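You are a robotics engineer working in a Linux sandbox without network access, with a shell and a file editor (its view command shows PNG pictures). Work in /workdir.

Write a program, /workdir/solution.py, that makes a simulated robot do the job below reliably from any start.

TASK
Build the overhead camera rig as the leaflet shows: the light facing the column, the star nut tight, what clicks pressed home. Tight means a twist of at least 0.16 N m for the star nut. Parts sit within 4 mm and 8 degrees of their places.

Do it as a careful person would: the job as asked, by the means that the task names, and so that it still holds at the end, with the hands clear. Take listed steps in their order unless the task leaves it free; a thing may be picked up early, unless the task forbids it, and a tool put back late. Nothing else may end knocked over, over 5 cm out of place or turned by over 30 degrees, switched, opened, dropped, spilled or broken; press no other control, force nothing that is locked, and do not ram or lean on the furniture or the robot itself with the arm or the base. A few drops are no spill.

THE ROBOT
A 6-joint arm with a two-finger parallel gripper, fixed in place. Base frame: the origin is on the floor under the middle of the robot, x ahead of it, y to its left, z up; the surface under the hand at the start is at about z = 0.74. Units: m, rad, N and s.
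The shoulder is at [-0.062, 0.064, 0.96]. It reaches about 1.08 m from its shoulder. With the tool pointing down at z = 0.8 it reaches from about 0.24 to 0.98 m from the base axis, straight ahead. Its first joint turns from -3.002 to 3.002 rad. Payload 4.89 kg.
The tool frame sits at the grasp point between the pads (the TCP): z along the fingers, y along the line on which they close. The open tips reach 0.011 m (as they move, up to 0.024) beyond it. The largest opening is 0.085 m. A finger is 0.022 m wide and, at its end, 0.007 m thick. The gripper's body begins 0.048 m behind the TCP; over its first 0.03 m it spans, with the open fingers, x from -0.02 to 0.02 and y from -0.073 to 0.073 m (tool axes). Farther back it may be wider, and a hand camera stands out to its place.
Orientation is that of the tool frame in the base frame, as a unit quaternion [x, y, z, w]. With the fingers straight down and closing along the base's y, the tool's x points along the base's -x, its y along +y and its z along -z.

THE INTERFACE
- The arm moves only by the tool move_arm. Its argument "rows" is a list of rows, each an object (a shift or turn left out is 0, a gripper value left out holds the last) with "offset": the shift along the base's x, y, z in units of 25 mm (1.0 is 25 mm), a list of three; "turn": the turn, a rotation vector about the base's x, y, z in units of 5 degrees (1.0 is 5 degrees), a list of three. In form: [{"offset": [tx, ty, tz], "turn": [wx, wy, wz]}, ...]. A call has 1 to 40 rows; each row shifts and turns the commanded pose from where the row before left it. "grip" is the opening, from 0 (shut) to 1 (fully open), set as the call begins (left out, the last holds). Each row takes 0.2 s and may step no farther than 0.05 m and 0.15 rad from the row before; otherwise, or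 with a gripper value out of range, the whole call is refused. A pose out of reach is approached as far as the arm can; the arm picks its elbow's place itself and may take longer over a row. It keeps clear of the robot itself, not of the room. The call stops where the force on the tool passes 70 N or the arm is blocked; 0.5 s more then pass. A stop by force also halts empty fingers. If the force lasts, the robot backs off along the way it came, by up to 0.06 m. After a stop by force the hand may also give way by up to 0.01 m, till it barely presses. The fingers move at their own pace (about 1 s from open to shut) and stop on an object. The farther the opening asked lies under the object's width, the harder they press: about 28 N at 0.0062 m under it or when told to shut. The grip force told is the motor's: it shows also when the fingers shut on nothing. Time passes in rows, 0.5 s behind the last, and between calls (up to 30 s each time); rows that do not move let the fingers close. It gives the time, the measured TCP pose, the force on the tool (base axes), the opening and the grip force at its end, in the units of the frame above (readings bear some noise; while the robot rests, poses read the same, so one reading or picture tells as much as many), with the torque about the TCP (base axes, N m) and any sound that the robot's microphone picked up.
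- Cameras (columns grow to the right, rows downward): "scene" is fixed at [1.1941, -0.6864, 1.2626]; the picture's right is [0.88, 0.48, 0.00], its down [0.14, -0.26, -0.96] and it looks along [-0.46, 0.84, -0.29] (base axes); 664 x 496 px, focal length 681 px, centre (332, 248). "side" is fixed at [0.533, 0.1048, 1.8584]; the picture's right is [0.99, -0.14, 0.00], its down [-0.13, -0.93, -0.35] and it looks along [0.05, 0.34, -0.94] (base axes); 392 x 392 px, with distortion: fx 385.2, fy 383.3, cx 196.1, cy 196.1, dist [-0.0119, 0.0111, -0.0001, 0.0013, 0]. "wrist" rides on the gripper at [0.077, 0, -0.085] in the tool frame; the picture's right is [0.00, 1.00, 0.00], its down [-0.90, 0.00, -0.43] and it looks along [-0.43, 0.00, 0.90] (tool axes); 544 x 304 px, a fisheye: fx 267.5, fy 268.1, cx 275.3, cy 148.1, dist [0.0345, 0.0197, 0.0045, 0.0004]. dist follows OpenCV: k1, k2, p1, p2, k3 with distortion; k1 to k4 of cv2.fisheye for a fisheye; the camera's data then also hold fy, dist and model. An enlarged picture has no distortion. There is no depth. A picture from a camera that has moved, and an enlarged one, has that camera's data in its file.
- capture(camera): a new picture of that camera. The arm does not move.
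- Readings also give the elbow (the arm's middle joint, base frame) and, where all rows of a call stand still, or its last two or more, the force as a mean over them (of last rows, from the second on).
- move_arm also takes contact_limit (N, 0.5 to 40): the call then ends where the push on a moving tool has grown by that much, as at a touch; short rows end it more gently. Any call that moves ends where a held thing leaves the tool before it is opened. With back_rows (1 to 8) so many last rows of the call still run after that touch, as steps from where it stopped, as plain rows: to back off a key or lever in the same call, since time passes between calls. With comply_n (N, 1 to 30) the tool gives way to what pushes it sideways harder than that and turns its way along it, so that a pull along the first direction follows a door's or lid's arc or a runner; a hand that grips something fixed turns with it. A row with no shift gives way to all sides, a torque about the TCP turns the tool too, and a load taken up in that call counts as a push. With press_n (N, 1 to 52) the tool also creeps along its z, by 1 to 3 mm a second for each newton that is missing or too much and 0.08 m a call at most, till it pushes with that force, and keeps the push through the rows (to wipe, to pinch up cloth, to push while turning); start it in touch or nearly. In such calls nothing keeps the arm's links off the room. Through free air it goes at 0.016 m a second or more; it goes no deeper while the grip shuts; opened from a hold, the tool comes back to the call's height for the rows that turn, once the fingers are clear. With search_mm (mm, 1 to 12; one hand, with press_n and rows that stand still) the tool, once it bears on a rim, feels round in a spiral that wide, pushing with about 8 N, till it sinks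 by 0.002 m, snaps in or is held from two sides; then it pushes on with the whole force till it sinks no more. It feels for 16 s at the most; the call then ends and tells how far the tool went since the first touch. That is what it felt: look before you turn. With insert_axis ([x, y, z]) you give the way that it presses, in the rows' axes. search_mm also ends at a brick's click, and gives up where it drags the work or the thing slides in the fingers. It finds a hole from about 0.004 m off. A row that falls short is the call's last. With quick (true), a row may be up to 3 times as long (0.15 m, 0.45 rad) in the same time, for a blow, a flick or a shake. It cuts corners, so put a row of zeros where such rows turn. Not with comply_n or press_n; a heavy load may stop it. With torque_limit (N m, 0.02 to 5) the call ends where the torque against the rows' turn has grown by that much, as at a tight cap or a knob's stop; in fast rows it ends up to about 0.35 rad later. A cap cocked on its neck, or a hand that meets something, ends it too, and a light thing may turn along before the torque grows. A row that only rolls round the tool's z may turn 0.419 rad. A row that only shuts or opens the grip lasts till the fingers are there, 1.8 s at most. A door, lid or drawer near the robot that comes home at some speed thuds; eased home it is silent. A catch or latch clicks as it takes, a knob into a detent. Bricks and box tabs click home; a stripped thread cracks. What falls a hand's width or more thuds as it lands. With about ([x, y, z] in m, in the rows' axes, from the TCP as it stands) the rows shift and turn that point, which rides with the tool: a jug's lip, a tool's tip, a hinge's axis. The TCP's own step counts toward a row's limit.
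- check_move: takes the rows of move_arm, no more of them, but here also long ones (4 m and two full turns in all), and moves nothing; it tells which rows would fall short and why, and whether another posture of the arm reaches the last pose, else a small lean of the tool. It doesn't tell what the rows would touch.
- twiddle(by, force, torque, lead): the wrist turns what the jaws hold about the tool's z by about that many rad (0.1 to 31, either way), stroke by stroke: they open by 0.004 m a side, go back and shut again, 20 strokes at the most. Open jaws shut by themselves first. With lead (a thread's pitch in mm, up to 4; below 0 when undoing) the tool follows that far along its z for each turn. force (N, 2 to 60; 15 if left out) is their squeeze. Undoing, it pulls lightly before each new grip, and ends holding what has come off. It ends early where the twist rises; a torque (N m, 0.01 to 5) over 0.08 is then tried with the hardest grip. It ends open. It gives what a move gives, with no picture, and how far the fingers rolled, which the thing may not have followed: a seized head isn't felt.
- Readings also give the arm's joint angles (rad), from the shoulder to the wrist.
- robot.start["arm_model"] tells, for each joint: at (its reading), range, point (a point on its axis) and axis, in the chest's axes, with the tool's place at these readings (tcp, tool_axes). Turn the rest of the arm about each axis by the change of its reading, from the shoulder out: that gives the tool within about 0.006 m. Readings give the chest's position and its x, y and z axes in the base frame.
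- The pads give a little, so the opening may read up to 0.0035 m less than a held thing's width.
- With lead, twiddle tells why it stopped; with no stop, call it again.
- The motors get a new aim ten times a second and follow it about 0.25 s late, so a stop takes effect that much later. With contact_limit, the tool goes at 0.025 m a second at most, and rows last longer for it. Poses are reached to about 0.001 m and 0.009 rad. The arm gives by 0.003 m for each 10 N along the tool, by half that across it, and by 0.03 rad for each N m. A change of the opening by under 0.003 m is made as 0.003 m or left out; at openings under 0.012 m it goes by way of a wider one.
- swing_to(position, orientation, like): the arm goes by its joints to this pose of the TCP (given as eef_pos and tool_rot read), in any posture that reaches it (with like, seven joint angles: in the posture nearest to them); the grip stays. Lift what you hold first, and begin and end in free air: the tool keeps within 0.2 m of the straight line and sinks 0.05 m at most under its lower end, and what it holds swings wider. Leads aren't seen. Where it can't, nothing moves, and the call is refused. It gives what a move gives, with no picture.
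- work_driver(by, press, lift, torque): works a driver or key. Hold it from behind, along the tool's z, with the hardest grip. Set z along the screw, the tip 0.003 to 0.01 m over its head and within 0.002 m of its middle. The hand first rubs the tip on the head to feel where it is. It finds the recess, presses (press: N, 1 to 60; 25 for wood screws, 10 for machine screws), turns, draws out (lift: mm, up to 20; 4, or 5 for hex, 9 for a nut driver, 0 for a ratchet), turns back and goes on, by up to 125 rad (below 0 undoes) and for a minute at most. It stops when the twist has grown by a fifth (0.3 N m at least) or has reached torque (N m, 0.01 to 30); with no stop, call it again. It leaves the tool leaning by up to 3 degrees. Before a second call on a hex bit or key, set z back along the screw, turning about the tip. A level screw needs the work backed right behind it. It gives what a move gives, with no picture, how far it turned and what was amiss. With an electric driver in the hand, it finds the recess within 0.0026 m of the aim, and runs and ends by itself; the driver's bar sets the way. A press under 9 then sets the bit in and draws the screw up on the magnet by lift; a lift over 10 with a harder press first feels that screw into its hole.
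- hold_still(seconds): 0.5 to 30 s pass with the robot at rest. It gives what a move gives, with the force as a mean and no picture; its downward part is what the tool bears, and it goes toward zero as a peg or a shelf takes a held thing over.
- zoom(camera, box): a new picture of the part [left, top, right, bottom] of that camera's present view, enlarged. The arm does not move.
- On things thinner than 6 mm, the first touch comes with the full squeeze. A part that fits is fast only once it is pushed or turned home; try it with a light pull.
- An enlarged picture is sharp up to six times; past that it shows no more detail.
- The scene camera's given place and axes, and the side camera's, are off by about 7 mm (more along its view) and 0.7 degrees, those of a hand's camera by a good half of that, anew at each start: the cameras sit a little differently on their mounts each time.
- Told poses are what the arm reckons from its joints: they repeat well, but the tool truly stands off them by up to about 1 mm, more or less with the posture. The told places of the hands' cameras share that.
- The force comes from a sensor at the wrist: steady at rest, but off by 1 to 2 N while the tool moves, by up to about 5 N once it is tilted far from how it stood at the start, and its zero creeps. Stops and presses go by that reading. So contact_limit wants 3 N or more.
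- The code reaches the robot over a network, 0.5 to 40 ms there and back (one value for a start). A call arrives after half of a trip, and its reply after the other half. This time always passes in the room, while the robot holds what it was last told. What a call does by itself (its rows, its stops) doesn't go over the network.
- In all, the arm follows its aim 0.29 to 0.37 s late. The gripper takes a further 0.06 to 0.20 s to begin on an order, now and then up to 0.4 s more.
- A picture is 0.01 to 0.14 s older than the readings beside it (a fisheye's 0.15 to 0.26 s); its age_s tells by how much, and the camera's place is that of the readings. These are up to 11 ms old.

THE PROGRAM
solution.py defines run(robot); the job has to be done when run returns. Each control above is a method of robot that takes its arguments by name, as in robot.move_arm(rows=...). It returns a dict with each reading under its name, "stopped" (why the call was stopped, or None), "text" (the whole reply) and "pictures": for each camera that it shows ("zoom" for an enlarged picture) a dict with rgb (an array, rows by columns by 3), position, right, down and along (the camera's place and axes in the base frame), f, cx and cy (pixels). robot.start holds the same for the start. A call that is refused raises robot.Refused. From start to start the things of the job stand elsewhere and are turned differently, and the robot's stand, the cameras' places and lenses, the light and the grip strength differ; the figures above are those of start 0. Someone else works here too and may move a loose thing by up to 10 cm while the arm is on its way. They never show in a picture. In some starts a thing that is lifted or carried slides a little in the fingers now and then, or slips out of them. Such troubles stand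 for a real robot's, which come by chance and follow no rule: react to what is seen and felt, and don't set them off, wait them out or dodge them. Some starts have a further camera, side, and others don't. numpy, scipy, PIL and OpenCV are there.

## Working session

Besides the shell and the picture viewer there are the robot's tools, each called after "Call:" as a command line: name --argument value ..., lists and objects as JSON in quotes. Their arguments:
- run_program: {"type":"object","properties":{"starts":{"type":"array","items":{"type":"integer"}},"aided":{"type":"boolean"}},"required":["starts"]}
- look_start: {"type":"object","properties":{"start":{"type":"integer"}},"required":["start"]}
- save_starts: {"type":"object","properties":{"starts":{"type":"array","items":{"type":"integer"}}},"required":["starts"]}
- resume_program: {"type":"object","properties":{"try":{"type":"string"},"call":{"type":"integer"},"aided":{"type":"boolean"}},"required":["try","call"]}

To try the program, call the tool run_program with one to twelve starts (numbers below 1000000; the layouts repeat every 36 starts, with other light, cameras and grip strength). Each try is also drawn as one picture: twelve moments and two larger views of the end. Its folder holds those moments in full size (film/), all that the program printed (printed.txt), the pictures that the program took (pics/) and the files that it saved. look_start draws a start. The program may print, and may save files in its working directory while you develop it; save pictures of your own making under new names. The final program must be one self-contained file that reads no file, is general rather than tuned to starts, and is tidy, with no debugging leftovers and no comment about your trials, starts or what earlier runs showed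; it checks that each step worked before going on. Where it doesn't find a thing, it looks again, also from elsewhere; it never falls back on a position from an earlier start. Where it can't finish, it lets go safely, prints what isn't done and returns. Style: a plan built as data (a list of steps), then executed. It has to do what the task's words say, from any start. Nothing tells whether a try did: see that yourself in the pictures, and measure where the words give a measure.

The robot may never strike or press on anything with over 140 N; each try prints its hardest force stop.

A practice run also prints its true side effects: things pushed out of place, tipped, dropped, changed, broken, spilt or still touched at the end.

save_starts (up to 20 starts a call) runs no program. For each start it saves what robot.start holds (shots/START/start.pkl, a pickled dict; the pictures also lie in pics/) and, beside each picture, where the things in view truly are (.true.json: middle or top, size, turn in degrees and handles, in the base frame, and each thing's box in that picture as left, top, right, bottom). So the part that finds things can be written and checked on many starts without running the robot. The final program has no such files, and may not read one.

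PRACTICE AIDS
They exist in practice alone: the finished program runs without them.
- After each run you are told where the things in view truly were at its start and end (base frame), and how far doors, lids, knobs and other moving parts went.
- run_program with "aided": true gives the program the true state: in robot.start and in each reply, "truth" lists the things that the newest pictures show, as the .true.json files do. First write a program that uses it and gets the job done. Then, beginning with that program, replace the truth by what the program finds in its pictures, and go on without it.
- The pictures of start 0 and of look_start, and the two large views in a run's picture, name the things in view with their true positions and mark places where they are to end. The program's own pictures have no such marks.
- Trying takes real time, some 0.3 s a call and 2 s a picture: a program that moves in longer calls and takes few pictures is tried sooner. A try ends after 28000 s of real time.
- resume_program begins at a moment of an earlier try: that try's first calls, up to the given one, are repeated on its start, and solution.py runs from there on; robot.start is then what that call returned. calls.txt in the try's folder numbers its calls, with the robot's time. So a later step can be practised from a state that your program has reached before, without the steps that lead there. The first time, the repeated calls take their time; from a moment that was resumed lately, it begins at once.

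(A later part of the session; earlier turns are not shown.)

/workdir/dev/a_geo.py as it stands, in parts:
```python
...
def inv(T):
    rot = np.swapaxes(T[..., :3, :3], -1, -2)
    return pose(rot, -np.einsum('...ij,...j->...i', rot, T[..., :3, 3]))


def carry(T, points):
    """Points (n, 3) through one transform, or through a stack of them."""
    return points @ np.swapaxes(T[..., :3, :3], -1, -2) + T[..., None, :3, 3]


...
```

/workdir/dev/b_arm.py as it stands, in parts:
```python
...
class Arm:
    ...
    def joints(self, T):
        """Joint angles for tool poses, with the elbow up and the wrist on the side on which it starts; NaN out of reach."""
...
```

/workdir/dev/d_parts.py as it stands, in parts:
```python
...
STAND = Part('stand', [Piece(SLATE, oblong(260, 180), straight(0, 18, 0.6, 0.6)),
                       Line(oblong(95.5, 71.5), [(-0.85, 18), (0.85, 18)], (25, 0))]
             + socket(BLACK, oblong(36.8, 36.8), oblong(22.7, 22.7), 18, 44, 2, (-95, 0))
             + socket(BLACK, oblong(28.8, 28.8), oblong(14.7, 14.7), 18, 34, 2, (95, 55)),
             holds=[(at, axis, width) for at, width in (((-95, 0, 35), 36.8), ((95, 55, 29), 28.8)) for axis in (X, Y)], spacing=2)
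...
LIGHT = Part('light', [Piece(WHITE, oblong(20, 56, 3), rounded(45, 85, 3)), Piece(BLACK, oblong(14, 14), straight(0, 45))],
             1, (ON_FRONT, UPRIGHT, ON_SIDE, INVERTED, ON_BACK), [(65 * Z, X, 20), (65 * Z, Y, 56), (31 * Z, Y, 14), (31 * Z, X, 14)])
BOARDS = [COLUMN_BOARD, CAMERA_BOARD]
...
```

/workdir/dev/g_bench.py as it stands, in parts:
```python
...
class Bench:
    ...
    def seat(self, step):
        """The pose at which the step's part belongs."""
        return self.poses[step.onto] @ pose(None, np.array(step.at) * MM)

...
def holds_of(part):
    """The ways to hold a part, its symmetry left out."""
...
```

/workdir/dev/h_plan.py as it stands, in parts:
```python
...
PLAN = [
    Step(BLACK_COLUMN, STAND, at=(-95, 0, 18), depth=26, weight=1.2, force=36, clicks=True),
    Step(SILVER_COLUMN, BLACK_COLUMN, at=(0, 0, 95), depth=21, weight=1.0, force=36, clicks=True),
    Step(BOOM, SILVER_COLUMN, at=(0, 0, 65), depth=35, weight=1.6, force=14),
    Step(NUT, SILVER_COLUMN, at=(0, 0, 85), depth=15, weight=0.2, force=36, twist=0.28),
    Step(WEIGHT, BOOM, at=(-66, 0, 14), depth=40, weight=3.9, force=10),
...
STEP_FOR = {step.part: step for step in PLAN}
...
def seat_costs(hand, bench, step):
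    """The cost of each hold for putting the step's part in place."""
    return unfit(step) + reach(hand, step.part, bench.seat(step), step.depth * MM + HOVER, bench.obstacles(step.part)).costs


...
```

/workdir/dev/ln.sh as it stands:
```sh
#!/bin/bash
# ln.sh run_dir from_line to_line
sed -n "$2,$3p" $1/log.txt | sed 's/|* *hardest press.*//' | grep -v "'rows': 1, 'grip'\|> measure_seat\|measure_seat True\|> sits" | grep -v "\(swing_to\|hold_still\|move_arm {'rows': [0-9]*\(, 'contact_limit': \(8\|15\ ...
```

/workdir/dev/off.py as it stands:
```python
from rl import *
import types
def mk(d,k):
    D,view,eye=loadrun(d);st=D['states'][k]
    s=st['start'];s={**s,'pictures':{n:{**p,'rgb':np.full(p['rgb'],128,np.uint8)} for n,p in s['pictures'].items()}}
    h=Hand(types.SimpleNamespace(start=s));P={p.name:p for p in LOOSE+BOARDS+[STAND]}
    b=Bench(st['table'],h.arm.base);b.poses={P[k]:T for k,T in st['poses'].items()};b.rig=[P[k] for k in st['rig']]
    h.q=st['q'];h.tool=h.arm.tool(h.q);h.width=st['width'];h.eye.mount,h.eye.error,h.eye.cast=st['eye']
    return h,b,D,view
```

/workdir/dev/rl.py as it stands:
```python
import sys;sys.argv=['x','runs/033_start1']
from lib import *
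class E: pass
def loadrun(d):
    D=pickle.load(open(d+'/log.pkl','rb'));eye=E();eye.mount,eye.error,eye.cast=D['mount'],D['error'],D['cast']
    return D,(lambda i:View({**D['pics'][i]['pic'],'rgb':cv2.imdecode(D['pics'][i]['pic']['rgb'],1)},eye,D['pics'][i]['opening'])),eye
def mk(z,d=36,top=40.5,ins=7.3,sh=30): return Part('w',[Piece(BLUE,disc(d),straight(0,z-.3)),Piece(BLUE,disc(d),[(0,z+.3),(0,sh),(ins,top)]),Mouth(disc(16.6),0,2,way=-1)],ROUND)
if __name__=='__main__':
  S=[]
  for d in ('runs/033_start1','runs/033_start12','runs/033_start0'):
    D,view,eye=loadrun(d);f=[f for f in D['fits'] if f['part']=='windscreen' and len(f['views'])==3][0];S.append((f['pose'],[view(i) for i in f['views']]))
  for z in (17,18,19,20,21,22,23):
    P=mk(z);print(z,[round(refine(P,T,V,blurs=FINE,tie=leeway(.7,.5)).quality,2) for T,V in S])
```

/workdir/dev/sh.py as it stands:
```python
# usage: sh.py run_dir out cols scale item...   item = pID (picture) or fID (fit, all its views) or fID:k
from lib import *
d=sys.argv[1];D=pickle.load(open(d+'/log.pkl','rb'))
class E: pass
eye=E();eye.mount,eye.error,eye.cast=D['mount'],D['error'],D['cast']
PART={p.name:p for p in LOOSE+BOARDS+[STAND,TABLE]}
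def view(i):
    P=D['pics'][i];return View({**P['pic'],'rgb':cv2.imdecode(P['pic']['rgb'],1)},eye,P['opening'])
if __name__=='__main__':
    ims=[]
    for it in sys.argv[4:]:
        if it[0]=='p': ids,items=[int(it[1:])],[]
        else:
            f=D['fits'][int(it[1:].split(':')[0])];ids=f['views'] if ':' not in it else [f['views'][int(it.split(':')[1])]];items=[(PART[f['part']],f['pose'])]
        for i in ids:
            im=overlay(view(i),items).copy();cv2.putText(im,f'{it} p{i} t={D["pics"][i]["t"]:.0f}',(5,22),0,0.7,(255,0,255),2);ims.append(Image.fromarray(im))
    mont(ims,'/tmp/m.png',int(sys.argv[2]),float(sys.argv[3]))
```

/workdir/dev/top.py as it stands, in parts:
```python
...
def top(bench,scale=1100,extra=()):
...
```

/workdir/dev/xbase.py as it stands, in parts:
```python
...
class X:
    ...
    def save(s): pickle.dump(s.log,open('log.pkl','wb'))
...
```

Call:
run_program --starts '[0,1,3,7,12,16]'

```text
start 0: the program ran to its end; ended at 1431 s after 765 calls; force stops 0; side effects: none; picture: runs/034_start0/film.png
truly, at the start (base frame, m): slate stand middle [0.654, 0.507, 0.762], turned -53.0 degrees; red boom middle [0.347, 0.618, 0.775], turned -45.0 degrees; counterweight middle [0.413, 0.858, 0.759], turned -167.0 degrees; small camera middle [0.902, 0.201, 0.779], turned -141.0 degrees; black column middle [0.425, 0.766, 0.806], turned -45.0 degrees; silver column middle [0.496, 0.695, 0.798], turned -45.0 degrees; star nut middle [0.395, 0.73, 0.758], turned 91.0 degrees; battery pack middle [0.75, 0.294, 0.759], turned 9.0 degrees; microphone middle [0.696, 0.269, 0.754], turned 138.0 degrees; foam windscreen middle [0.863, 0.117, 0.768], turned -106.0 degrees; video light middle [0.752, 0.136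, 0.75], turned -108.0 degrees; column board middle [0.404, 0.674, 0.748], turned -45.0 degrees; gas cartridge middle [-0.042, 0.759, 0.774], turned -45.0 degrees; cartridge rest middle [-0.04, 0.762, 0.748], turned -45.0 degrees
truly, at the end (base frame, m): slate stand middle [0.615, 0.464, 0.762], turned -37.0 degrees; red boom middle [0.567, 0.501, 0.945], turned -36.0 degrees; counterweight middle [0.487, 0.559, 0.948], turned 119.0 degrees; small camera middle [0.636, 0.451, 0.937], turned 143.0 degrees; black column middle [0.539, 0.521, 0.816], turned -35.0 degrees; silver column middle [0.539, 0.521, 0.904], turned -36.0 degrees; star nut middle [0.54, 0.521, 0.949], turned 91.0 degrees; battery pack middle [0.637, 0.451, 0.975], turned -37.0 degrees; microphone middle [0.587, 0.487, 0.961], turned -139.0 degrees; foam windscreen middle [0.587, 0.487, 0.992], turned -74.0 degrees; video light middle [0.724, 0.452, 0.801], turned -37.0 degrees; leaflet middle [0.735, 0.573, 1.05], turned -45.0 degrees; column board middle [0.404, 0.674, 0.748], turned -45.0 degrees
cpu 99

start 1: the program ran to its end; ended at 1762 s after 944 calls; force stops 0; side effects: none; picture: runs/034_start1/film.png
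truly, at the start (base frame, m): slate stand middle [0.686, 0.507, 0.762], turned -50.0 degrees; red boom middle [0.523, 0.852, 0.771], turned -50.0 degrees; counterweight middle [0.406, 0.599, 0.762], turned 92.0 degrees; small camera middle [0.938, 0.429, 0.762], turned -48.0 degrees; black column middle [0.449, 0.799, 0.806], turned -35.0 degrees; silver column middle [0.53, 0.741, 0.798], turned -35.0 degrees; star nut middle [0.605, 0.391, 0.75], turned -150.0 degrees; battery pack middle [0.886, 0.308, 0.759], turned 51.0 degrees; microphone middle [0.777, 0.182, 0.755], turned -135.0 degrees; foam windscreen middle [0.763, 0.293, 0.768], turned 59.0 degrees; video light middle [0.956, 0.227, 0.758], turned -29.0 degrees
truly, at the end (base frame, m): slate stand middle [0.687, 0.516, 0.762], turned -60.0 degrees; red boom middle [0.657, 0.569, 0.945], turned -59.0 degrees; counterweight middle [0.607, 0.655, 0.948], turned -30.0 degrees; small camera middle [0.701, 0.496, 0.937], turned -59.0 degrees; black column middle [0.64, 0.599, 0.816], turned 31.0 degrees; silver column middle [0.64, 0.599, 0.904], turned -59.0 degrees; star nut middle [0.64, 0.599, 0.949], turned -110.0 degrees; battery pack middle [0.701, 0.495, 0.974], turned -60.0 degrees; microphone middle [0.669, 0.549, 0.961], turned 179.0 degrees; foam windscreen middle [0.67, 0.548, 0.993], turned 76.0 degrees; video light middle [0.782, 0.461, 0.8], turned -60.0 degrees; leaflet middle [0.77, 0.609, 1.05], turned -45.0 degrees; column board middle [0.443, 0.705, 0.748], turned -35.0 degrees
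the black column has left the fingers
the boom has left the fingers
the counterweight has left the fingers
cpu 166

start 3: the program ran to its end; ended at 1710 s after 910 calls; force stops 0; side effects: none; picture: runs/034_start3/film.png
truly, at the start (base frame, m): slate stand middle [0.571, 0.489, 0.762], turned -41.0 degrees; red boom middle [0.231, 0.67, 0.775], turned -39.0 degrees; counterweight middle [0.394, 0.634, 0.762], turned -26.0 degrees; small camera middle [0.97, 0.172, 0.762], turned -135.0 degrees; black column middle [0.372, 0.769, 0.806], turned -47.0 degrees; silver column middle [0.44, 0.696, 0.798], turned -47.0 degrees; star nut middle [0.327, 0.791, 0.758], turned 71.0 degrees; battery pack middle [0.516, 0.334, 0.751], turned 129.0 degrees; microphone middle [0.735, 0.173, 0.759], turned 76.0 degrees; foam windscreen middle [0.851, 0.384, 0.76], turned 111.0 degrees; video light middle [0.651, 0.287, 0.758], turned 57.0 degrees; camera board middle [0.761, 0.246, 0.748], turned -45.0 degrees; leaflet middle [0.664, 0.573, 1.05], turned -45.0 degrees
truly, at the end (base frame, m): slate stand middle [0.56, 0.482, 0.762], turned -48.0 degrees; red boom middle [0.519, 0.528, 0.945], turned -48.0 degrees; counterweight middle [0.453, 0.601, 0.948], turned 9.0 degrees; small camera middle [0.577, 0.464, 0.937], turned -48.0 degrees; black column middle [0.496, 0.553, 0.816], turned -137.0 degrees; silver column middle [0.496, 0.553, 0.904], turned -47.0 degrees; star nut middle [0.496, 0.553, 0.949], turned 82.0 degrees; battery pack middle [0.578, 0.464, 0.974], turned 132.0 degrees; microphone middle [0.536, 0.51, 0.961], turned -155.0 degrees; foam windscreen middle [0.536, 0.509, 0.992], turned 119.0 degrees; video light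 middle [0.665, 0.449, 0.8], turned -48.0 degrees; camera board middle [0.761, 0.246, 0.748], turned -45.0 degrees; lemon oil bottle middle [0.909, -0.128, 0.806], turned -45.0 degrees; chilli oil bottle middle [0.969, -0.068, 0.806], turned -45.0 degrees
cpu 134

start 7: the program ran to its end; ended at 1260 s after 695 calls; force stops 0; side effects: none; picture: runs/034_start7/film.png
truly, at the start (base frame, m): slate stand middle [0.534, 0.553, 0.762], turned -127.0 degrees; red boom middle [0.184, 0.871, 0.772], turned -128.0 degrees; counterweight middle [0.454, 0.693, 0.754], turned -169.0 degrees; small camera middle [0.857, 0.194, 0.762], turned -16.0 degrees; black column middle [0.319, 0.872, 0.806], turned -45.0 degrees; silver column middle [0.39, 0.801, 0.798], turned -45.0 degrees; star nut middle [0.414, 0.865, 0.75], turned 123.0 degrees; battery pack middle [0.735, 0.371, 0.759], turned -39.0 degrees; microphone middle [0.674, 0.309, 0.759], turned -97.0 degrees; foam windscreen middle [0.899, 0.305, 0.76], turned 107.0 degrees; video light middle [0.756, 0.323, 0.758], turned 161.0 degrees; wooden post middle [0.768, -0.128, 0.768], turned -45.0 degrees; dome nut middle [0.814, -0.082, 0.758], turned -45.0 degrees; lemon oil bottle middle [0.874, -0.022, 0.806], turned -45.0 degrees; chilli oil bottle middle [0.934, 0.038, 0.806], turned -45.0 degrees; wooden post middle [0.824, -0.185, 0.768], turned -45.0 degrees
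truly, at the end (base frame, m): slate stand middle [0.495, 0.514, 0.762], turned -126.0 degrees; red boom middle [0.532, 0.563, 0.945], turned -125.0 degrees; counterweight middle [0.589, 0.643, 0.948], turned -113.0 degrees; small camera middle [0.482, 0.493, 0.937], turned 54.0 degrees; black column middle [0.551, 0.591, 0.816], turned -125.0 degrees; silver column middle [0.551, 0.591, 0.904], turned -125.0 degrees; star nut middle [0.551, 0.591, 0.949], turned -177.0 degrees; battery pack middle [0.482, 0.492, 0.974], turned 54.0 degrees; microphone middle [0.518, 0.543, 0.961], turned -32.0 degrees; foam windscreen middle [0.517, 0.543, 0.992], turned 142.0 degrees; video light middle [0.482, 0.405, 0.801], turned -126.0 degrees; leaflet middle [0.628, 0.679, 1.05], turned -45.0 degrees; camera board middle [0.731, 0.369, 0.748], turned -45.0 degrees
cpu 100

start 12: the program ran to its end; ended at 9150 s after 3824 calls; force stops 0; side effects: none; picture: runs/034_start12/film.png
truly, at the start (base frame, m): slate stand middle [0.351, -0.512, 0.762], turned -130.0 degrees; red boom middle [0.476, -0.205, 0.775], turned -135.0 degrees; counterweight middle [0.693, -0.308, 0.754], turned -3.0 degrees; small camera middle [0.122, -0.618, 0.779], turned 87.0 degrees; black column middle [0.624, -0.283, 0.806], turned -135.0 degrees; silver column middle [0.554, -0.354, 0.798], turned -135.0 degrees; star nut middle [0.633, -0.394, 0.75], turned 59.0 degrees; battery pack middle [0.016, -0.669, 0.759], turned 26.0 degrees; microphone middle [0.139, -0.835, 0.759], turned 67.0 degrees; foam windscreen middle [0.025, -0.81, 0.768], turned 148.0 degrees; video light middle [0.107, -0.772, 0.758], turned 158.0 degrees; column board middle [0.533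, -0.262, 0.748], turned -135.0 degrees; gas cartridge middle [0.618, 0.184, 0.774], turned -135.0 degrees; cartridge rest middle [0.621, 0.181, 0.748], turned -135.0 degrees
truly, at the end (base frame, m): slate stand middle [0.322, -0.478, 0.762], turned -124.0 degrees; red boom middle [0.359, -0.429, 0.945], turned -120.0 degrees; counterweight middle [0.41, -0.344, 0.947], turned -25.0 degrees; small camera middle [0.315, -0.505, 0.939], turned 63.0 degrees; black column middle [0.376, -0.4, 0.816], turned -123.0 degrees; silver column middle [0.376, -0.4, 0.904], turned -123.0 degrees; star nut middle [0.376, -0.4, 0.949], turned 122.0 degrees; battery pack middle [0.315, -0.505, 0.977], turned 63.0 degrees; microphone middle [0.347, -0.45, 0.962], turned 120.0 degrees; foam windscreen middle [0.347, -0.45, 0.993], turned -178.0 degrees; video light middle [0.497, -0.211, 0.758], turned 90.0 degrees; column board middle [0.534, -0.264, 0.748], turned -135.0 degrees; leaflet middle [0.432, -0.593, 1.05], turned -135.0 degrees
the black column has left the fingers
there is no way to take the star nut
there is no free way
there is no free way
there is no free way
there is no free way
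there is no free way
the light has left the fingers
not done: light
cpu 1445

start 16: the program ran to its end; ended at 1839 s after 990 calls; force stops 0; side effects: none; picture: runs/034_start16/film.png
truly, at the start (base frame, m): slate stand middle [0.545, 0.444, 0.762], turned -45.0 degrees; red boom middle [0.239, 0.599, 0.775], turned -45.0 degrees; counterweight middle [0.365, 0.415, 0.754], turned 69.0 degrees; small camera middle [0.741, 0.269, 0.779], turned -32.0 degrees; black column middle [0.317, 0.747, 0.806], turned -45.0 degrees; silver column middle [0.387, 0.677, 0.798], turned -45.0 degrees; star nut middle [0.42, 0.72, 0.753], turned 5.0 degrees; battery pack middle [0.491, 0.294, 0.751], turned 117.0 degrees; microphone middle [0.797, 0.308, 0.759], turned 61.0 degrees; foam windscreen middle [0.845, 0.326, 0.76], turned -129.0 degrees; video light middle [0.854, 0.255, 0.758], turned 29.0 degrees; gas cartridge middle [-0.148, 0.724, 0.774], turned -45.0 degrees; gas knob middle [-0.265, 0.607, 0.75], turned -45.0 degrees; cartridge rest middle [-0.146, 0.727, 0.748], turned -45.0 degrees; column board middle [0.296, 0.655, 0.748], turned -45.0 degrees
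truly, at the end (base frame, m): slate stand middle [0.559, 0.432, 0.762], turned -63.0 degrees; red boom middle [0.531, 0.486, 0.945], turned -63.0 degrees; counterweight middle [0.487, 0.575, 0.948], turned -139.0 degrees; small camera middle [0.569, 0.41, 0.937], turned -63.0 degrees; black column middle [0.516, 0.517, 0.816], turned 28.0 degrees; silver column middle [0.516, 0.517, 0.904], turned -62.0 degrees; star nut middle [0.516, 0.517, 0.949], turned -117.0 degrees; battery pack middle [0.57, 0.409, 0.975], turned 117.0 degrees; microphone middle [0.542, 0.465, 0.961], turned -169.0 degrees; foam windscreen middle [0.542, 0.464, 0.992], turned -116.0 degrees; video light middle [0.651, 0.372, 0.8], turned -63.0 degrees; leaflet middle [0.628, 0.538, 1.05], turned -45.0 degrees; camera board middle [0.725, 0.211, 0.748], turned -45.0 degrees
the black column has left the fingers
the black column has left the fingers
cpu 182
```

```bash
cd /workdir; for s in 1 12 16; do echo == $s; grep -n "left the tool\|thud" runs/034_start$s/log.txt | sed "s/ M \[[^]]*\]//; s/  */ /g" | cut -c1-230; done; grep -h "SHORT\|REFUSED" runs/034_start*/log.txt | head; grep -n "> advance\|Setback in advance\|transfer" runs/034_start12/log.txt | sed "s/  */ /g" | cut -c1-170 | awk 'NR<=62'
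```

```text
== 1
55: 209.6 #98 move_arm {'rows': 9} [588.3 605.3 937. ] F [ 0.2 -0.6 -0.3] w 0.0 24.3 stopped in row 9: the held thing left the tool heard: thud
185: 494.1 #255 move_arm {'rows': 3} [366. 723.2 796.1] F [-0.6 -0.7 -0.1] w 0.0 29.4 stopped in row 3: the held thing left the tool 
399: 951.5 #483 move_arm {'rows': 12} [434.5 590.7 890.5] F [0.6 0.5 0.1] w 0.0052 1.2 stopped in row 6: the held thing left the tool 
== 12
49: 175.7 #82 move_arm {'rows': 9} [ 447.4 -289.5 900. ] F [ 0.7 -0.8 -0.3] w 0.0 35.6 stopped in row 9: the held thing left the tool 
1287:3376.2 #1576 move_arm {'rows': 27} [ 574.6 -232.8 884.8] F [-2.4 -1.3 1.7] w 0.0 35.3 stopped in row 19: the held thing left the tool heard: thud
== 16
98: 282.0 #135 move_arm {'rows': 12} [477.9 526.4 887.1] F [ 0.1 0.9 -0.8] w 0.0 29.2 stopped in row 11: the held thing left the tool 
168: 501.2 #242 move_arm {'rows': 13} [502.5 497.8 858.5] F [-0.6 -0.1 -2.1] w 0.0 26.2 stopped in row 6: the held thing left the tool 
1714.2    SHORT [-1.86  0.02  2.39  1.4   0.72 -0.01] [-1.86 -0.02  2.49  1.43  0.69  0.12]
3357.3    SHORT [-1.86  0.07  2.59  2.06  0.6   0.83] [-1.8   0.85  2.18  3.92  0.45  2.53]
3358.6    SHORT [-1.86  0.07  2.59  2.06  0.6   0.83] [-1.88 -0.26  1.86  1.07  0.93  0.8 ]
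3707.5    SHORT [-1.86 -0.25  2.31  1.81  1.08  1.54] [-1.75  0.54  1.98  2.41  0.92  1.96]
3708.7    SHORT [-1.85 -0.25  2.3   1.81  1.09  1.54] [-1.84 -0.23  2.19  1.69  1.15  1.56]
3937.1    SHORT [-1.87 -0.22  1.96  1.82  0.84 -0.34] [-1.88 -0.33  1.94  1.68  0.85 -0.36]
6788.3    SHORT [-1.86 -0.2   2.11  1.87  1.16 -2.49] [-1.89 -0.32  2.15  1.78  1.17 -2.53]
6923.8    SHORT [-1.86 -0.19  2.14  1.63  1.32 -2.47] [-1.89 -0.29  2.17  1.53  1.35 -2.5 ]
8770.9    SHORT [-1.49 -0.2   2.78  2.58  0.89 -0.37] [-1.36 -0.28  2.82  2.47  0.86 -0.45]
8831.8    SHORT [-1.85 -0.25  2.1   1.92  1.07 -0.25] [-1.89 -0.62  2.11  1.5   1.2  -0.27]
13: 62.2 > advance black column #39
37: 153.9 transfer black column 0.17 w 0.022 z [ 0. 0. -1.] at [ 0. 0. 84.8] stop None
51: 175.7 ! Setback in advance the black column has left the fingers
60: 222.2 > advance black column #106
68: 263.5 transfer black column 0.23 w 0.022 z [ 0. 0.26 -0.97] at [ 0. -2.28 84.5 ] stop None
106: 322.8 > advance silver column #155
114: 344.1 transfer silver column 0.2 w 0.022 z [-0.26 0. -0.97] at [ 2.28 -0. 56.5 ] stop None
153: 402.8 > advance boom #204
161: 421.5 transfer boom 1.42 w 0.032 z [ 0. 0. -1.] at [ 0. 0. 27.15] stop None
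193: 468.4 > advance star nut #244
201: 504.0 transfer star nut inf w 0.033 z [ 0. 0. -1.] at [ 0. 0. 35.06] stop None
206: 504.0 ! Setback in advance there is no way to take the star nut
208: 504.0 > advance star nut #263
216: 545.5 transfer star nut inf w 0.033 z [ 0. 0. -1.] at [ 0. 0. 35.06] stop None
227: 565.9 > advance star nut #290
237: 605.7 transfer star nut 8.6 w 0.034 z [-0.61 -0.35 -0.71] at [12.84 7.41 28.83] stop (array([-315., -190., 8.]), array([-0., 0., 1.]))
258: 640.2 > advance star nut #331
267: 672.7 transfer star nut 1.05 w 0.033 z [ 0. 0. -1.] at [ 0. 0. 31.06] stop None
441: 967.4 > advance counterweight #510
449: 990.4 transfer counterweight 1.63 w 0.0475 z [ 0.07 -0.25 -0.97] at [-0.75 2.81 25.86] stop None
484:1042.1 > advance camera #552
492:1066.9 transfer camera 0.46 w 0.054 z [ 0. 0.26 -0.97] at [ 0. -2.61 52.74] stop None
525:1112.6 > advance battery #594
534:1134.8 transfer battery 2.9 w 0.03 z [-0.26 0. -0.97] at [ 5.52 0. 34.59] stop None
573:1183.2 > advance microphone #640
581:1217.6 transfer microphone inf w 0.022 z [ 0. 0. -1.] at [ 0. 0. 48.8] stop None
588:1233.4 transfer light 4.17 w 0.056 z [-1. 0. -0.] at [13.68 0. 65. ] stop (array([-269.95, -268.05, 18. ]), array([ 1., -0., 0.]))
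610:1276.6 > advance microphone #686
619:1308.5 transfer microphone 4.3 w 0.022 z [-0. -0.87 -0.5 ] at [ 0. 18.88 37.9 ] stop None
657:1369.7 > advance windscreen #738
666:1395.3 transfer windscreen 0.85 w 0.036000000000000004 z [-0.48 -0.13 -0.87] at [ 6.17 1.65 30.06] stop None
709:1464.5 > advance light #795
718:1500.5 transfer light inf w 0.02 z [ 0. 0. -1.] at [ 0. 0. 86.87] stop None
728:1525.4 > advance light #819
738:1576.5 transfer light 13.66 w 0.056 z [-0.71 0. -0.71] at [12.5 0. 77.5] stop (array([-300., -238., 8.]), array([ 0., -0., 1.]))
758:1614.3 > advance light #859
768:1650.7 transfer light inf w 0.02 z [ 0. 0. -1.] at [ 0. 0. 86.87] stop None
778:1674.6 > advance light #885
790:1729.4 transfer light inf w 0.02 z [ 0. 0. -1.] at [ 0. 0. 86.87] stop None
801:1753.9 > advance light #916
811:1809.3 transfer light inf w 0.02 z [ 0. 0. -1.] at [ 0. 0. 86.87] stop None
821:1832.8 > advance light #945
831:1898.9 transfer light inf w 0.02 z [ 0. 0. -1.] at [ 0. 0. 86.87] stop None
841:1921.9 > advance light #972
851:1970.1 transfer light inf w 0.02 z [ 0. 0. -1.] at [ 0. 0. 86.87] stop None
861:1996.1 > advance light #1002
871:2044.0 transfer light inf w 0.02 z [ 0. 0. -1.] at [ 0. 0. 86.87] stop None
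881:2069.7 > advance light #1028
891:2131.6 transfer light inf w 0.02 z [ 0. 0. -1.] at [ 0. 0. 86.87] stop None
901:2153.2 > advance light #1055
911:2198.9 transfer light inf w 0.02 z [ 0. 0. -1.] at [ 0. 0. 86.87] stop None
921:2224.3 > advance light #1081
932:2271.0 transfer light inf w 0.02 z [ 0. 0. -1.] at [ 0. 0. 86.87] stop None
942:2297.7 > advance light #1107
952:2344.2 transfer light inf w 0.02 z [ 0. 0. -1.] at [ 0. 0. 86.87] stop None
962:2370.9 > advance light #1135
972:2422.5 transfer light inf w 0.02 z [ 0. 0. -1.] at [ 0. 0. 86.87] stop None
982:2450.0 > advance light #1162
992:2492.6 transfer light 17.44 w 0.056 z [-1. 0. -0.] at [13.68 0. 65. ] stop (array([-269.95, -268.05, 18. ]), array([ 1., -0., 0.]))
1012:2526.5 > advance light #1202
1022:2579.9 transfer light inf w 0.02 z [ 0. 0. -1.] at [ 0. 0. 86.87] stop None
1032:2604.1 > advance light #1233
```

```bash
cd /workdir; grep -h "stopped in\|fell short\|falls short" runs/034_start12/log.txt | grep -v "as was asked\|amount asked" | sed "s/ M \[[^]]*\]//; s/  */ /g" | cut -c1-330 | head -8; dev/ln.sh runs/034_start12 709 790; python3 dev/sh.py runs/034_start12 1 1 p0 >/dev/null; cat dev/top.py | head -30
```

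```text
 175.7 #82 move_arm {'rows': 9} [ 447.4 -289.5 900. ] F [ 0.7 -0.8 -0.3] w 0.0 35.6 stopped in row 9: the held thing left the tool 
 702.8 #369 move_arm {'rows': 4, 'press_n': 9.0, 'search_mm': 4} [ 377.4 -401.5 975.9] F [ 0.1 -0.3 -0.3] w 0.0328 43.7 stopped in row 4: it sank and bears again, or is held from two sides the tool went since the first touch: [-0.0005, 0.0003, -0.0072]
1027.6 #542 move_arm {'rows': 4, 'press_n': 9.0, 'search_mm': 4} [ 413.9 -339. 957.3] F [-0.3 -1.4 -2. ] w 0.0472 42.7 stopped in row 4: it sank and bears again, or is held from two sides the tool went since the first touch: [0.0019, 0.0029, -0.0393]
3376.2 #1576 move_arm {'rows': 27} [ 574.6 -232.8 884.8] F [-2.4 -1.3 1.7] w 0.0 35.3 stopped in row 19: the held thing left the tool heard: thud
3547.2 #1646 move_arm {'rows': 10, 'press_n': 7.2} [ 598.2 -277. 800.7] F [ 1.3 -0.5 1.7] w 0.0 34.9 stopped in row 8: the arm was blocked (forearm on something outside) the forearm leant on something, up to 79 N
1464.5 > advance light #795
1480.3 fit 135 stand [134,135] q=0.44 n=353 moved [0 -0 0.] [0 0 -0.] at [321.58 -477.42 762.11] tilt 0.2
1480.3 follow stand True [-0.54 1.2 -0.3]
1480.3 > locate light #803
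1500.5 fit 136 light [136,137] q=0.88 n=414 moved [-1.26 0.12 -1.16] [-0.18 -0.62 -0.1] at [472.86 -211.54 758.38] tilt 89.4
1500.5 fit 137 light [136,137] q=0.84 n=414 moved [0.08 0.13 0.35] [0.04 0.18 -0.01] at [472.94 -211.42 758.71] tilt 89.6
1500.5 light vote -1.07
1500.5 transfer light inf w 0.02 z [0 0 -1.] at [0 0 86.87] stop None
1500.5 > clear_for light #811
1500.5 > drag light #811
1517.4 #815 {15,cl: 4} [465.8 -208 791.1] F [0.9 -0.2 0.4] w 0 35.1 STOP15 
1518.9 #816 {4,press_n: 7.2} [465.5 -208 790.8] F [-0.8 0.8 6.2] w 0 33.5 
1521.8 #817 {11,press_n: 7.2} [433 -227.8 790.5] F [2.7 2.1 7.7] w 0 34.3 
1524.1 #818 {8,press_n: 1.0} [431 -227.4 790.5] F [0.3 0.7 2.5] w 0 35.3 
1525.4 = state 16 call 819
1525.4 > advance light #819
1551.4 fit 138 stand [138,139] q=0.53 n=305 moved [0 -0 0.] [0 0 -0.] at [321.6 -477.62 762.19] tilt 0.2
1551.4 follow stand True [0.02 -0.2 0.08]
1551.4 > locate light #830
1576.5 fit 139 light [140,141] q=0.26 n=363 moved [-2.29 -3.78 6.45] [-3.23 20.3 -7.08] at [449.87 -227.19 765.16] tilt 109.6
1576.5 fit 140 light [140,141] q=0.86 n=378 moved [-0.02 0.08 0.16] [0.01 0.05 -0.01] at [439 -230.5 758.37] tilt 89.8
1576.5 light vote -0.92
1576.5 transfer light 13.66 w 0.056 z [-0.71 0 -0.71] at [12.5 0 77.5] stop (array([-300.,-238.,8.]),array([0.,-0.,1.]))
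1576.5 > take light #839
1589.5 fit 141 light [140,141,142] q=0.86 n=564 moved [0.65 -0.85 0.15] [0.08 -0.26 0.06] at [439.65 -231.35 758.53] tilt 89.5
1589.5 fit 142 light [142] q=0.84 n=187 moved [0.09 -0 0.17] [0.2 -0.68 -0.05] at [439.74 -231.35 758.7] tilt 88.9
1598 fit 143 light [143] q=0.86 n=146 moved [-0 0 -0.] [-0 -0 -0.] at [439.43 -230.96 783.98] tilt 89.0
1598 load 1 N moved [0.37 0.45 -0.2] [0.08 -0.94 0.02]
1598 > set_down #850
1606.2 fit 144 light [144] q=0.67 n=145 moved [-0 0 -0.] [-0 -0 0.] at [473.28 -209.98 816.19] tilt 0.5
1606.2 load 0.2 N moved [0.59 -1.1 -1.08] [-0.32 -0.38 -0.06]
1611.5 #857 {15,cl: 3} [474.2 -200.2 826.8] F [-0.5 -1.5 1.3] w 0.056 42.7 STOP12 
1614.3 = state 17 call 859
1614.3 > advance light #859
1633.7 fit 145 stand [145,146] q=0.55 n=359 moved [0 -0 -0.] [0 0 0.] at [321.99 -477.8 762.04] tilt 0.2
1633.7 follow stand True [0.4 -0.18 -0.14]
1633.7 > locate light #869
1650.7 fit 146 light [147,148] q=0.82 n=347 moved [0.37 0.7 -0.05] [0.07 0.09 0.05] at [474.21 -210.31 791.15] tilt 0.1
1650.7 fit 147 light [147,148] q=0.78 n=353 moved [0.13 0.14 0.12] [0.02 -0.02 0.02] at [474.34 -210.17 791.27] tilt 0.1
1650.7 light vote 0.58
1650.7 transfer light inf w 0.02 z [0 0 -1.] at [0 0 86.87] stop None
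1650.7 > clear_for light #877
1650.7 > drag light #877
1666.5 #881 {15,cl: 4} [473.8 -209.8 856.9] F [0.3 -0.4 0.] w 0 35.4 STOP15 
1668 #882 {4,press_n: 7.2} [473.9 -209.6 856.8] F [-0.6 -0.8 7.] w 0 33.9 
1671 #883 {11,press_n: 7.2} [513.7 -209.7 854.5] F [1.5 -0.2 2.6] w 0 35.9 
1673.3 #884 {8,press_n: 1.0} [514 -209.8 854.4] F [1.6 -0.1 1.9] w 0 35.5 
1674.6 = state 18 call 885
1674.6 > advance light #885
1697.9 fit 148 stand [149,150] q=0.46 n=374 moved [0 -0 -0.] [0 0 -0.] at [321.78 -477.12 761.67] tilt 0.1
1697.9 follow stand True [-0.21 0.68 -0.37]
1697.9 > locate light #896
1714.2 #899 {12} [307.1 -272.2 923.2] F [-2.8 -1.4 1.1] w 0.0852 0.1 out of reach,approached as far as the arm can: row 10 (row 10: the arm would meet the robots body; short by 0.018 m and 0.07 rad)
1714.2 SHORT [-1.86 0.02 2.39 1.4 0.72 -0.01] [-1.86 -0.02 2.49 1.43 0.69 0.12]
1729.4 fit 149 light [151,152] q=0.10 n=280 moved [1.99 -0.03 -6.26] [0.86 1.53 -9.17] at [500.33 -210.2 785.01] tilt 1.9
1729.4 fit 150 light [151,152] q=0.78 n=351 moved [-0.08 0.1 0.24] [-0.01 0.09 -0.03] at [506.1 -212.09 776.7] tilt 89.8
1729.4 light vote 0.21
1729.4 transfer light inf w 0.02 z [0 0 -1.] at [0 0 86.87] stop None
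from lib import *
def top(bench,scale=1100,extra=()):
    W,Hh=int(1.1*scale),int(.42*scale);im=np.full((Hh,W,3),235,'u1')
    px=lambda P:np.c_[(P[:,0]+.55)*scale,(.05-P[:,1])*scale].astype(np.int32)
    cv2.rectangle(im,*map(tuple,px(np.array([[-.485,.02],[.485,-.32]])).tolist()),(150,100,60),-1)
    col={BLACK:(20,20,20),SLATE:(90,100,110),METAL:(190,190,190),WHITE:(255,255,255),RED:(200,30,30),BLUE:(40,80,220),YELLOW:(240,200,20),PINE:(220,180,110)}
    items=[]
    for p,T in bench.poses.items():
        for S,h,r in zip(p.solids.poses,p.solids.halves,p.solids.rounds):
            a=np.linspace(0,6.28,24);c=np.r_[np.c_[np.cos(a),np.sin(a),a*0+1],np.c_[np.cos(a),np.sin(a),a*0-1]] if r else grid([-1,1],[-1,1],[-1,1])
            P=carry(inv(bench.table)@T@S,c*h);k=p.colours[np.linalg.norm(p.skin-S[:3,3],axis=1).argmin()];items.append((P[:,2].max(),cv2.convexHull(px(P)),col[k]))
    for z,h,c in sorted(items,key=lambda x:x[0]): cv2.fillConvexPoly(im,h,c);cv2.polylines(im,[h],True,(0,0,0))
    return im
if __name__=='__main__':
    from t5 import load
    Image.fromarray(np.vstack([top(load(d),900) for d in sys.argv[1:]])).save('/tmp/m.png')
```

View /workdir/runs/034_start12/film.png

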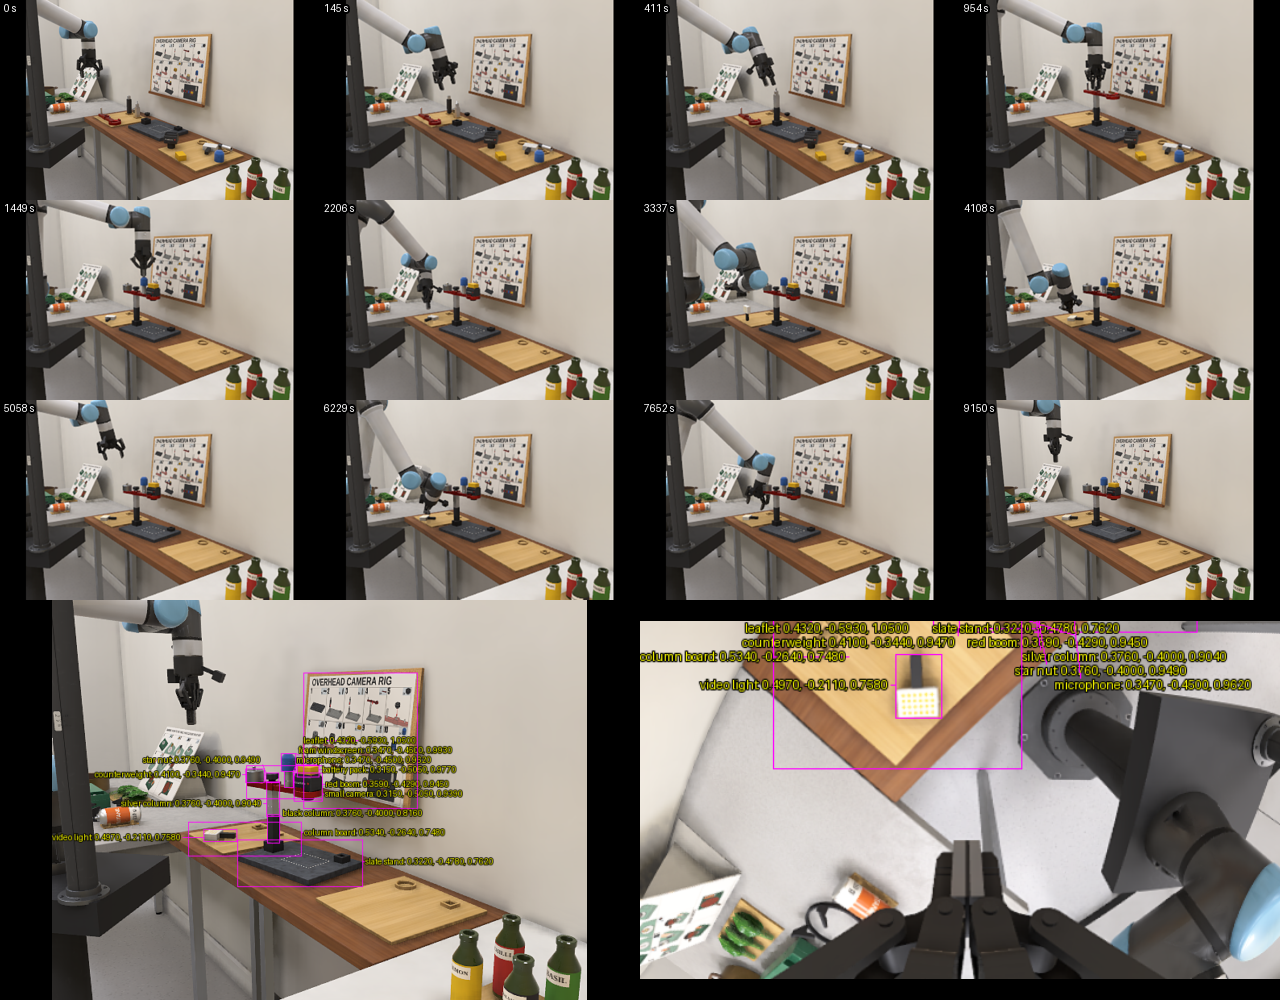

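```bash
cd /workdir; grep -n "shift" runs/034_start12/log.txt | head -3; cat > dev/q.py <<'E'
from off import *
from top import top
ims=[]
for k in (1,2,15,17):
    h,b,D,view=mk('runs/034_start12',k);I=inv(b.table);ims.append(top(b,700))
    print(k,'base',carry(I,h.arm.base[None])*1000,'stand',(I@b.poses[STAND])[:3,3]*1000,np.degrees(np.arctan2(*(I@b.poses[STAND])[1::-1,0])))
    if k<10:
        t=copy(b);t.poses={p:T for p,T in b.poses.items() if p in b.rig+BOARDS}
        for s in PLAN: t.poses[s.part]=t.seat(s)
        b=t
    c=seat_costs(h,b,STEP_FOR[LIGHT]);H=holds_of(LIGHT)
    for i in np.argsort(c)[:6]:
        if c[i]<np.inf: print('   ',round(c[i],2),H.widths[i],H.poses[i][:3,2],H.poses[i][:3,3]*1000,h.arm.joints(b.seat(STEP_FOR[LIGHT])@H.poses[i]))
Image.fromarray(np.vstack(ims)).save('/tmp/m.png')
E
python3 dev/q.py
```

```text
18: 100.7    shift [  -0.85 -112.6 ] 5.0 -> [  -0.85 -172.6 ] 5.0 []
1 base [[-157.14 -680.7   219.8 ]] stand [  -0.55 -113.09    0.07] 4.969521421160258
2 base [[-157.14 -680.7   219.8 ]] stand [  -3.84 -157.24    0.11] 10.41006219154373
    2.25 0.02 [ 0.  0. -1.] [ 0.    0.   78.87] [-1.37  0.54  1.7   2.24  1.57 -0.77]
    2.53 0.02 [ 0.  0. -1.] [ 0.    0.   82.87] [-1.37  0.54  1.7   2.23  1.57 -0.77]
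    2.97 0.02 [ 0.  0. -1.] [ 0.    0.   86.87] [-1.37  0.53  1.69  2.23  1.57 -0.77]
    3.67 0.02 [ 0.    0.97 -0.26] [  0.   -17.26  69.63] [-1.77  0.97  2.12  4.06  0.48  2.6 ]
    4.0 0.02 [ 0.    0.97 -0.26] [  0.   -13.4   68.59] [-1.76  0.98  2.11  4.06  0.49  2.61]
    4.02 0.02 [ 0.    0.97 -0.26] [  0.   -21.13  70.66] [-1.78  0.97  2.13  4.06  0.47  2.58]
15 base [[-157.14 -680.7   219.8 ]] stand [  -3.44 -157.02    0.41] 10.361829689412609
    3.61 0.02 [ 0.    0.97 -0.26] [  0.   -17.26  69.63] [-1.77  0.97  2.12  4.06  0.48  2.6 ]
    3.93 0.02 [ 0.    0.97 -0.26] [  0.   -13.4   68.59] [-1.76  0.98  2.11  4.07  0.49  2.61]
    3.96 0.02 [ 0.    0.97 -0.26] [  0.   -21.13  70.66] [-1.78  0.97  2.13  4.06  0.47  2.59]
17 base [[-157.14 -680.7   219.8 ]] stand [  -3.83 -158.19    0.19] 10.661793742417201
    3.58 0.02 [ 0.    0.97 -0.26] [  0.   -17.26  69.63] [-1.77  0.97  2.12  4.05  0.48  2.58]
    3.71 0.02 [ 0.    0.97 -0.26] [  0.   -13.4   68.59] [-1.76  0.97  2.11  4.05  0.48  2.59]
    4.0 0.02 [ 0.    0.97 -0.26] [  0.   -21.13  70.66] [-1.78  0.96  2.13  4.05  0.47  2.57]
    4.88 0.02 [ 0.    0.97 -0.26] [ 0.   -8.57 67.3 ] [-1.75  0.98  2.1   4.06  0.49  2.61]
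```

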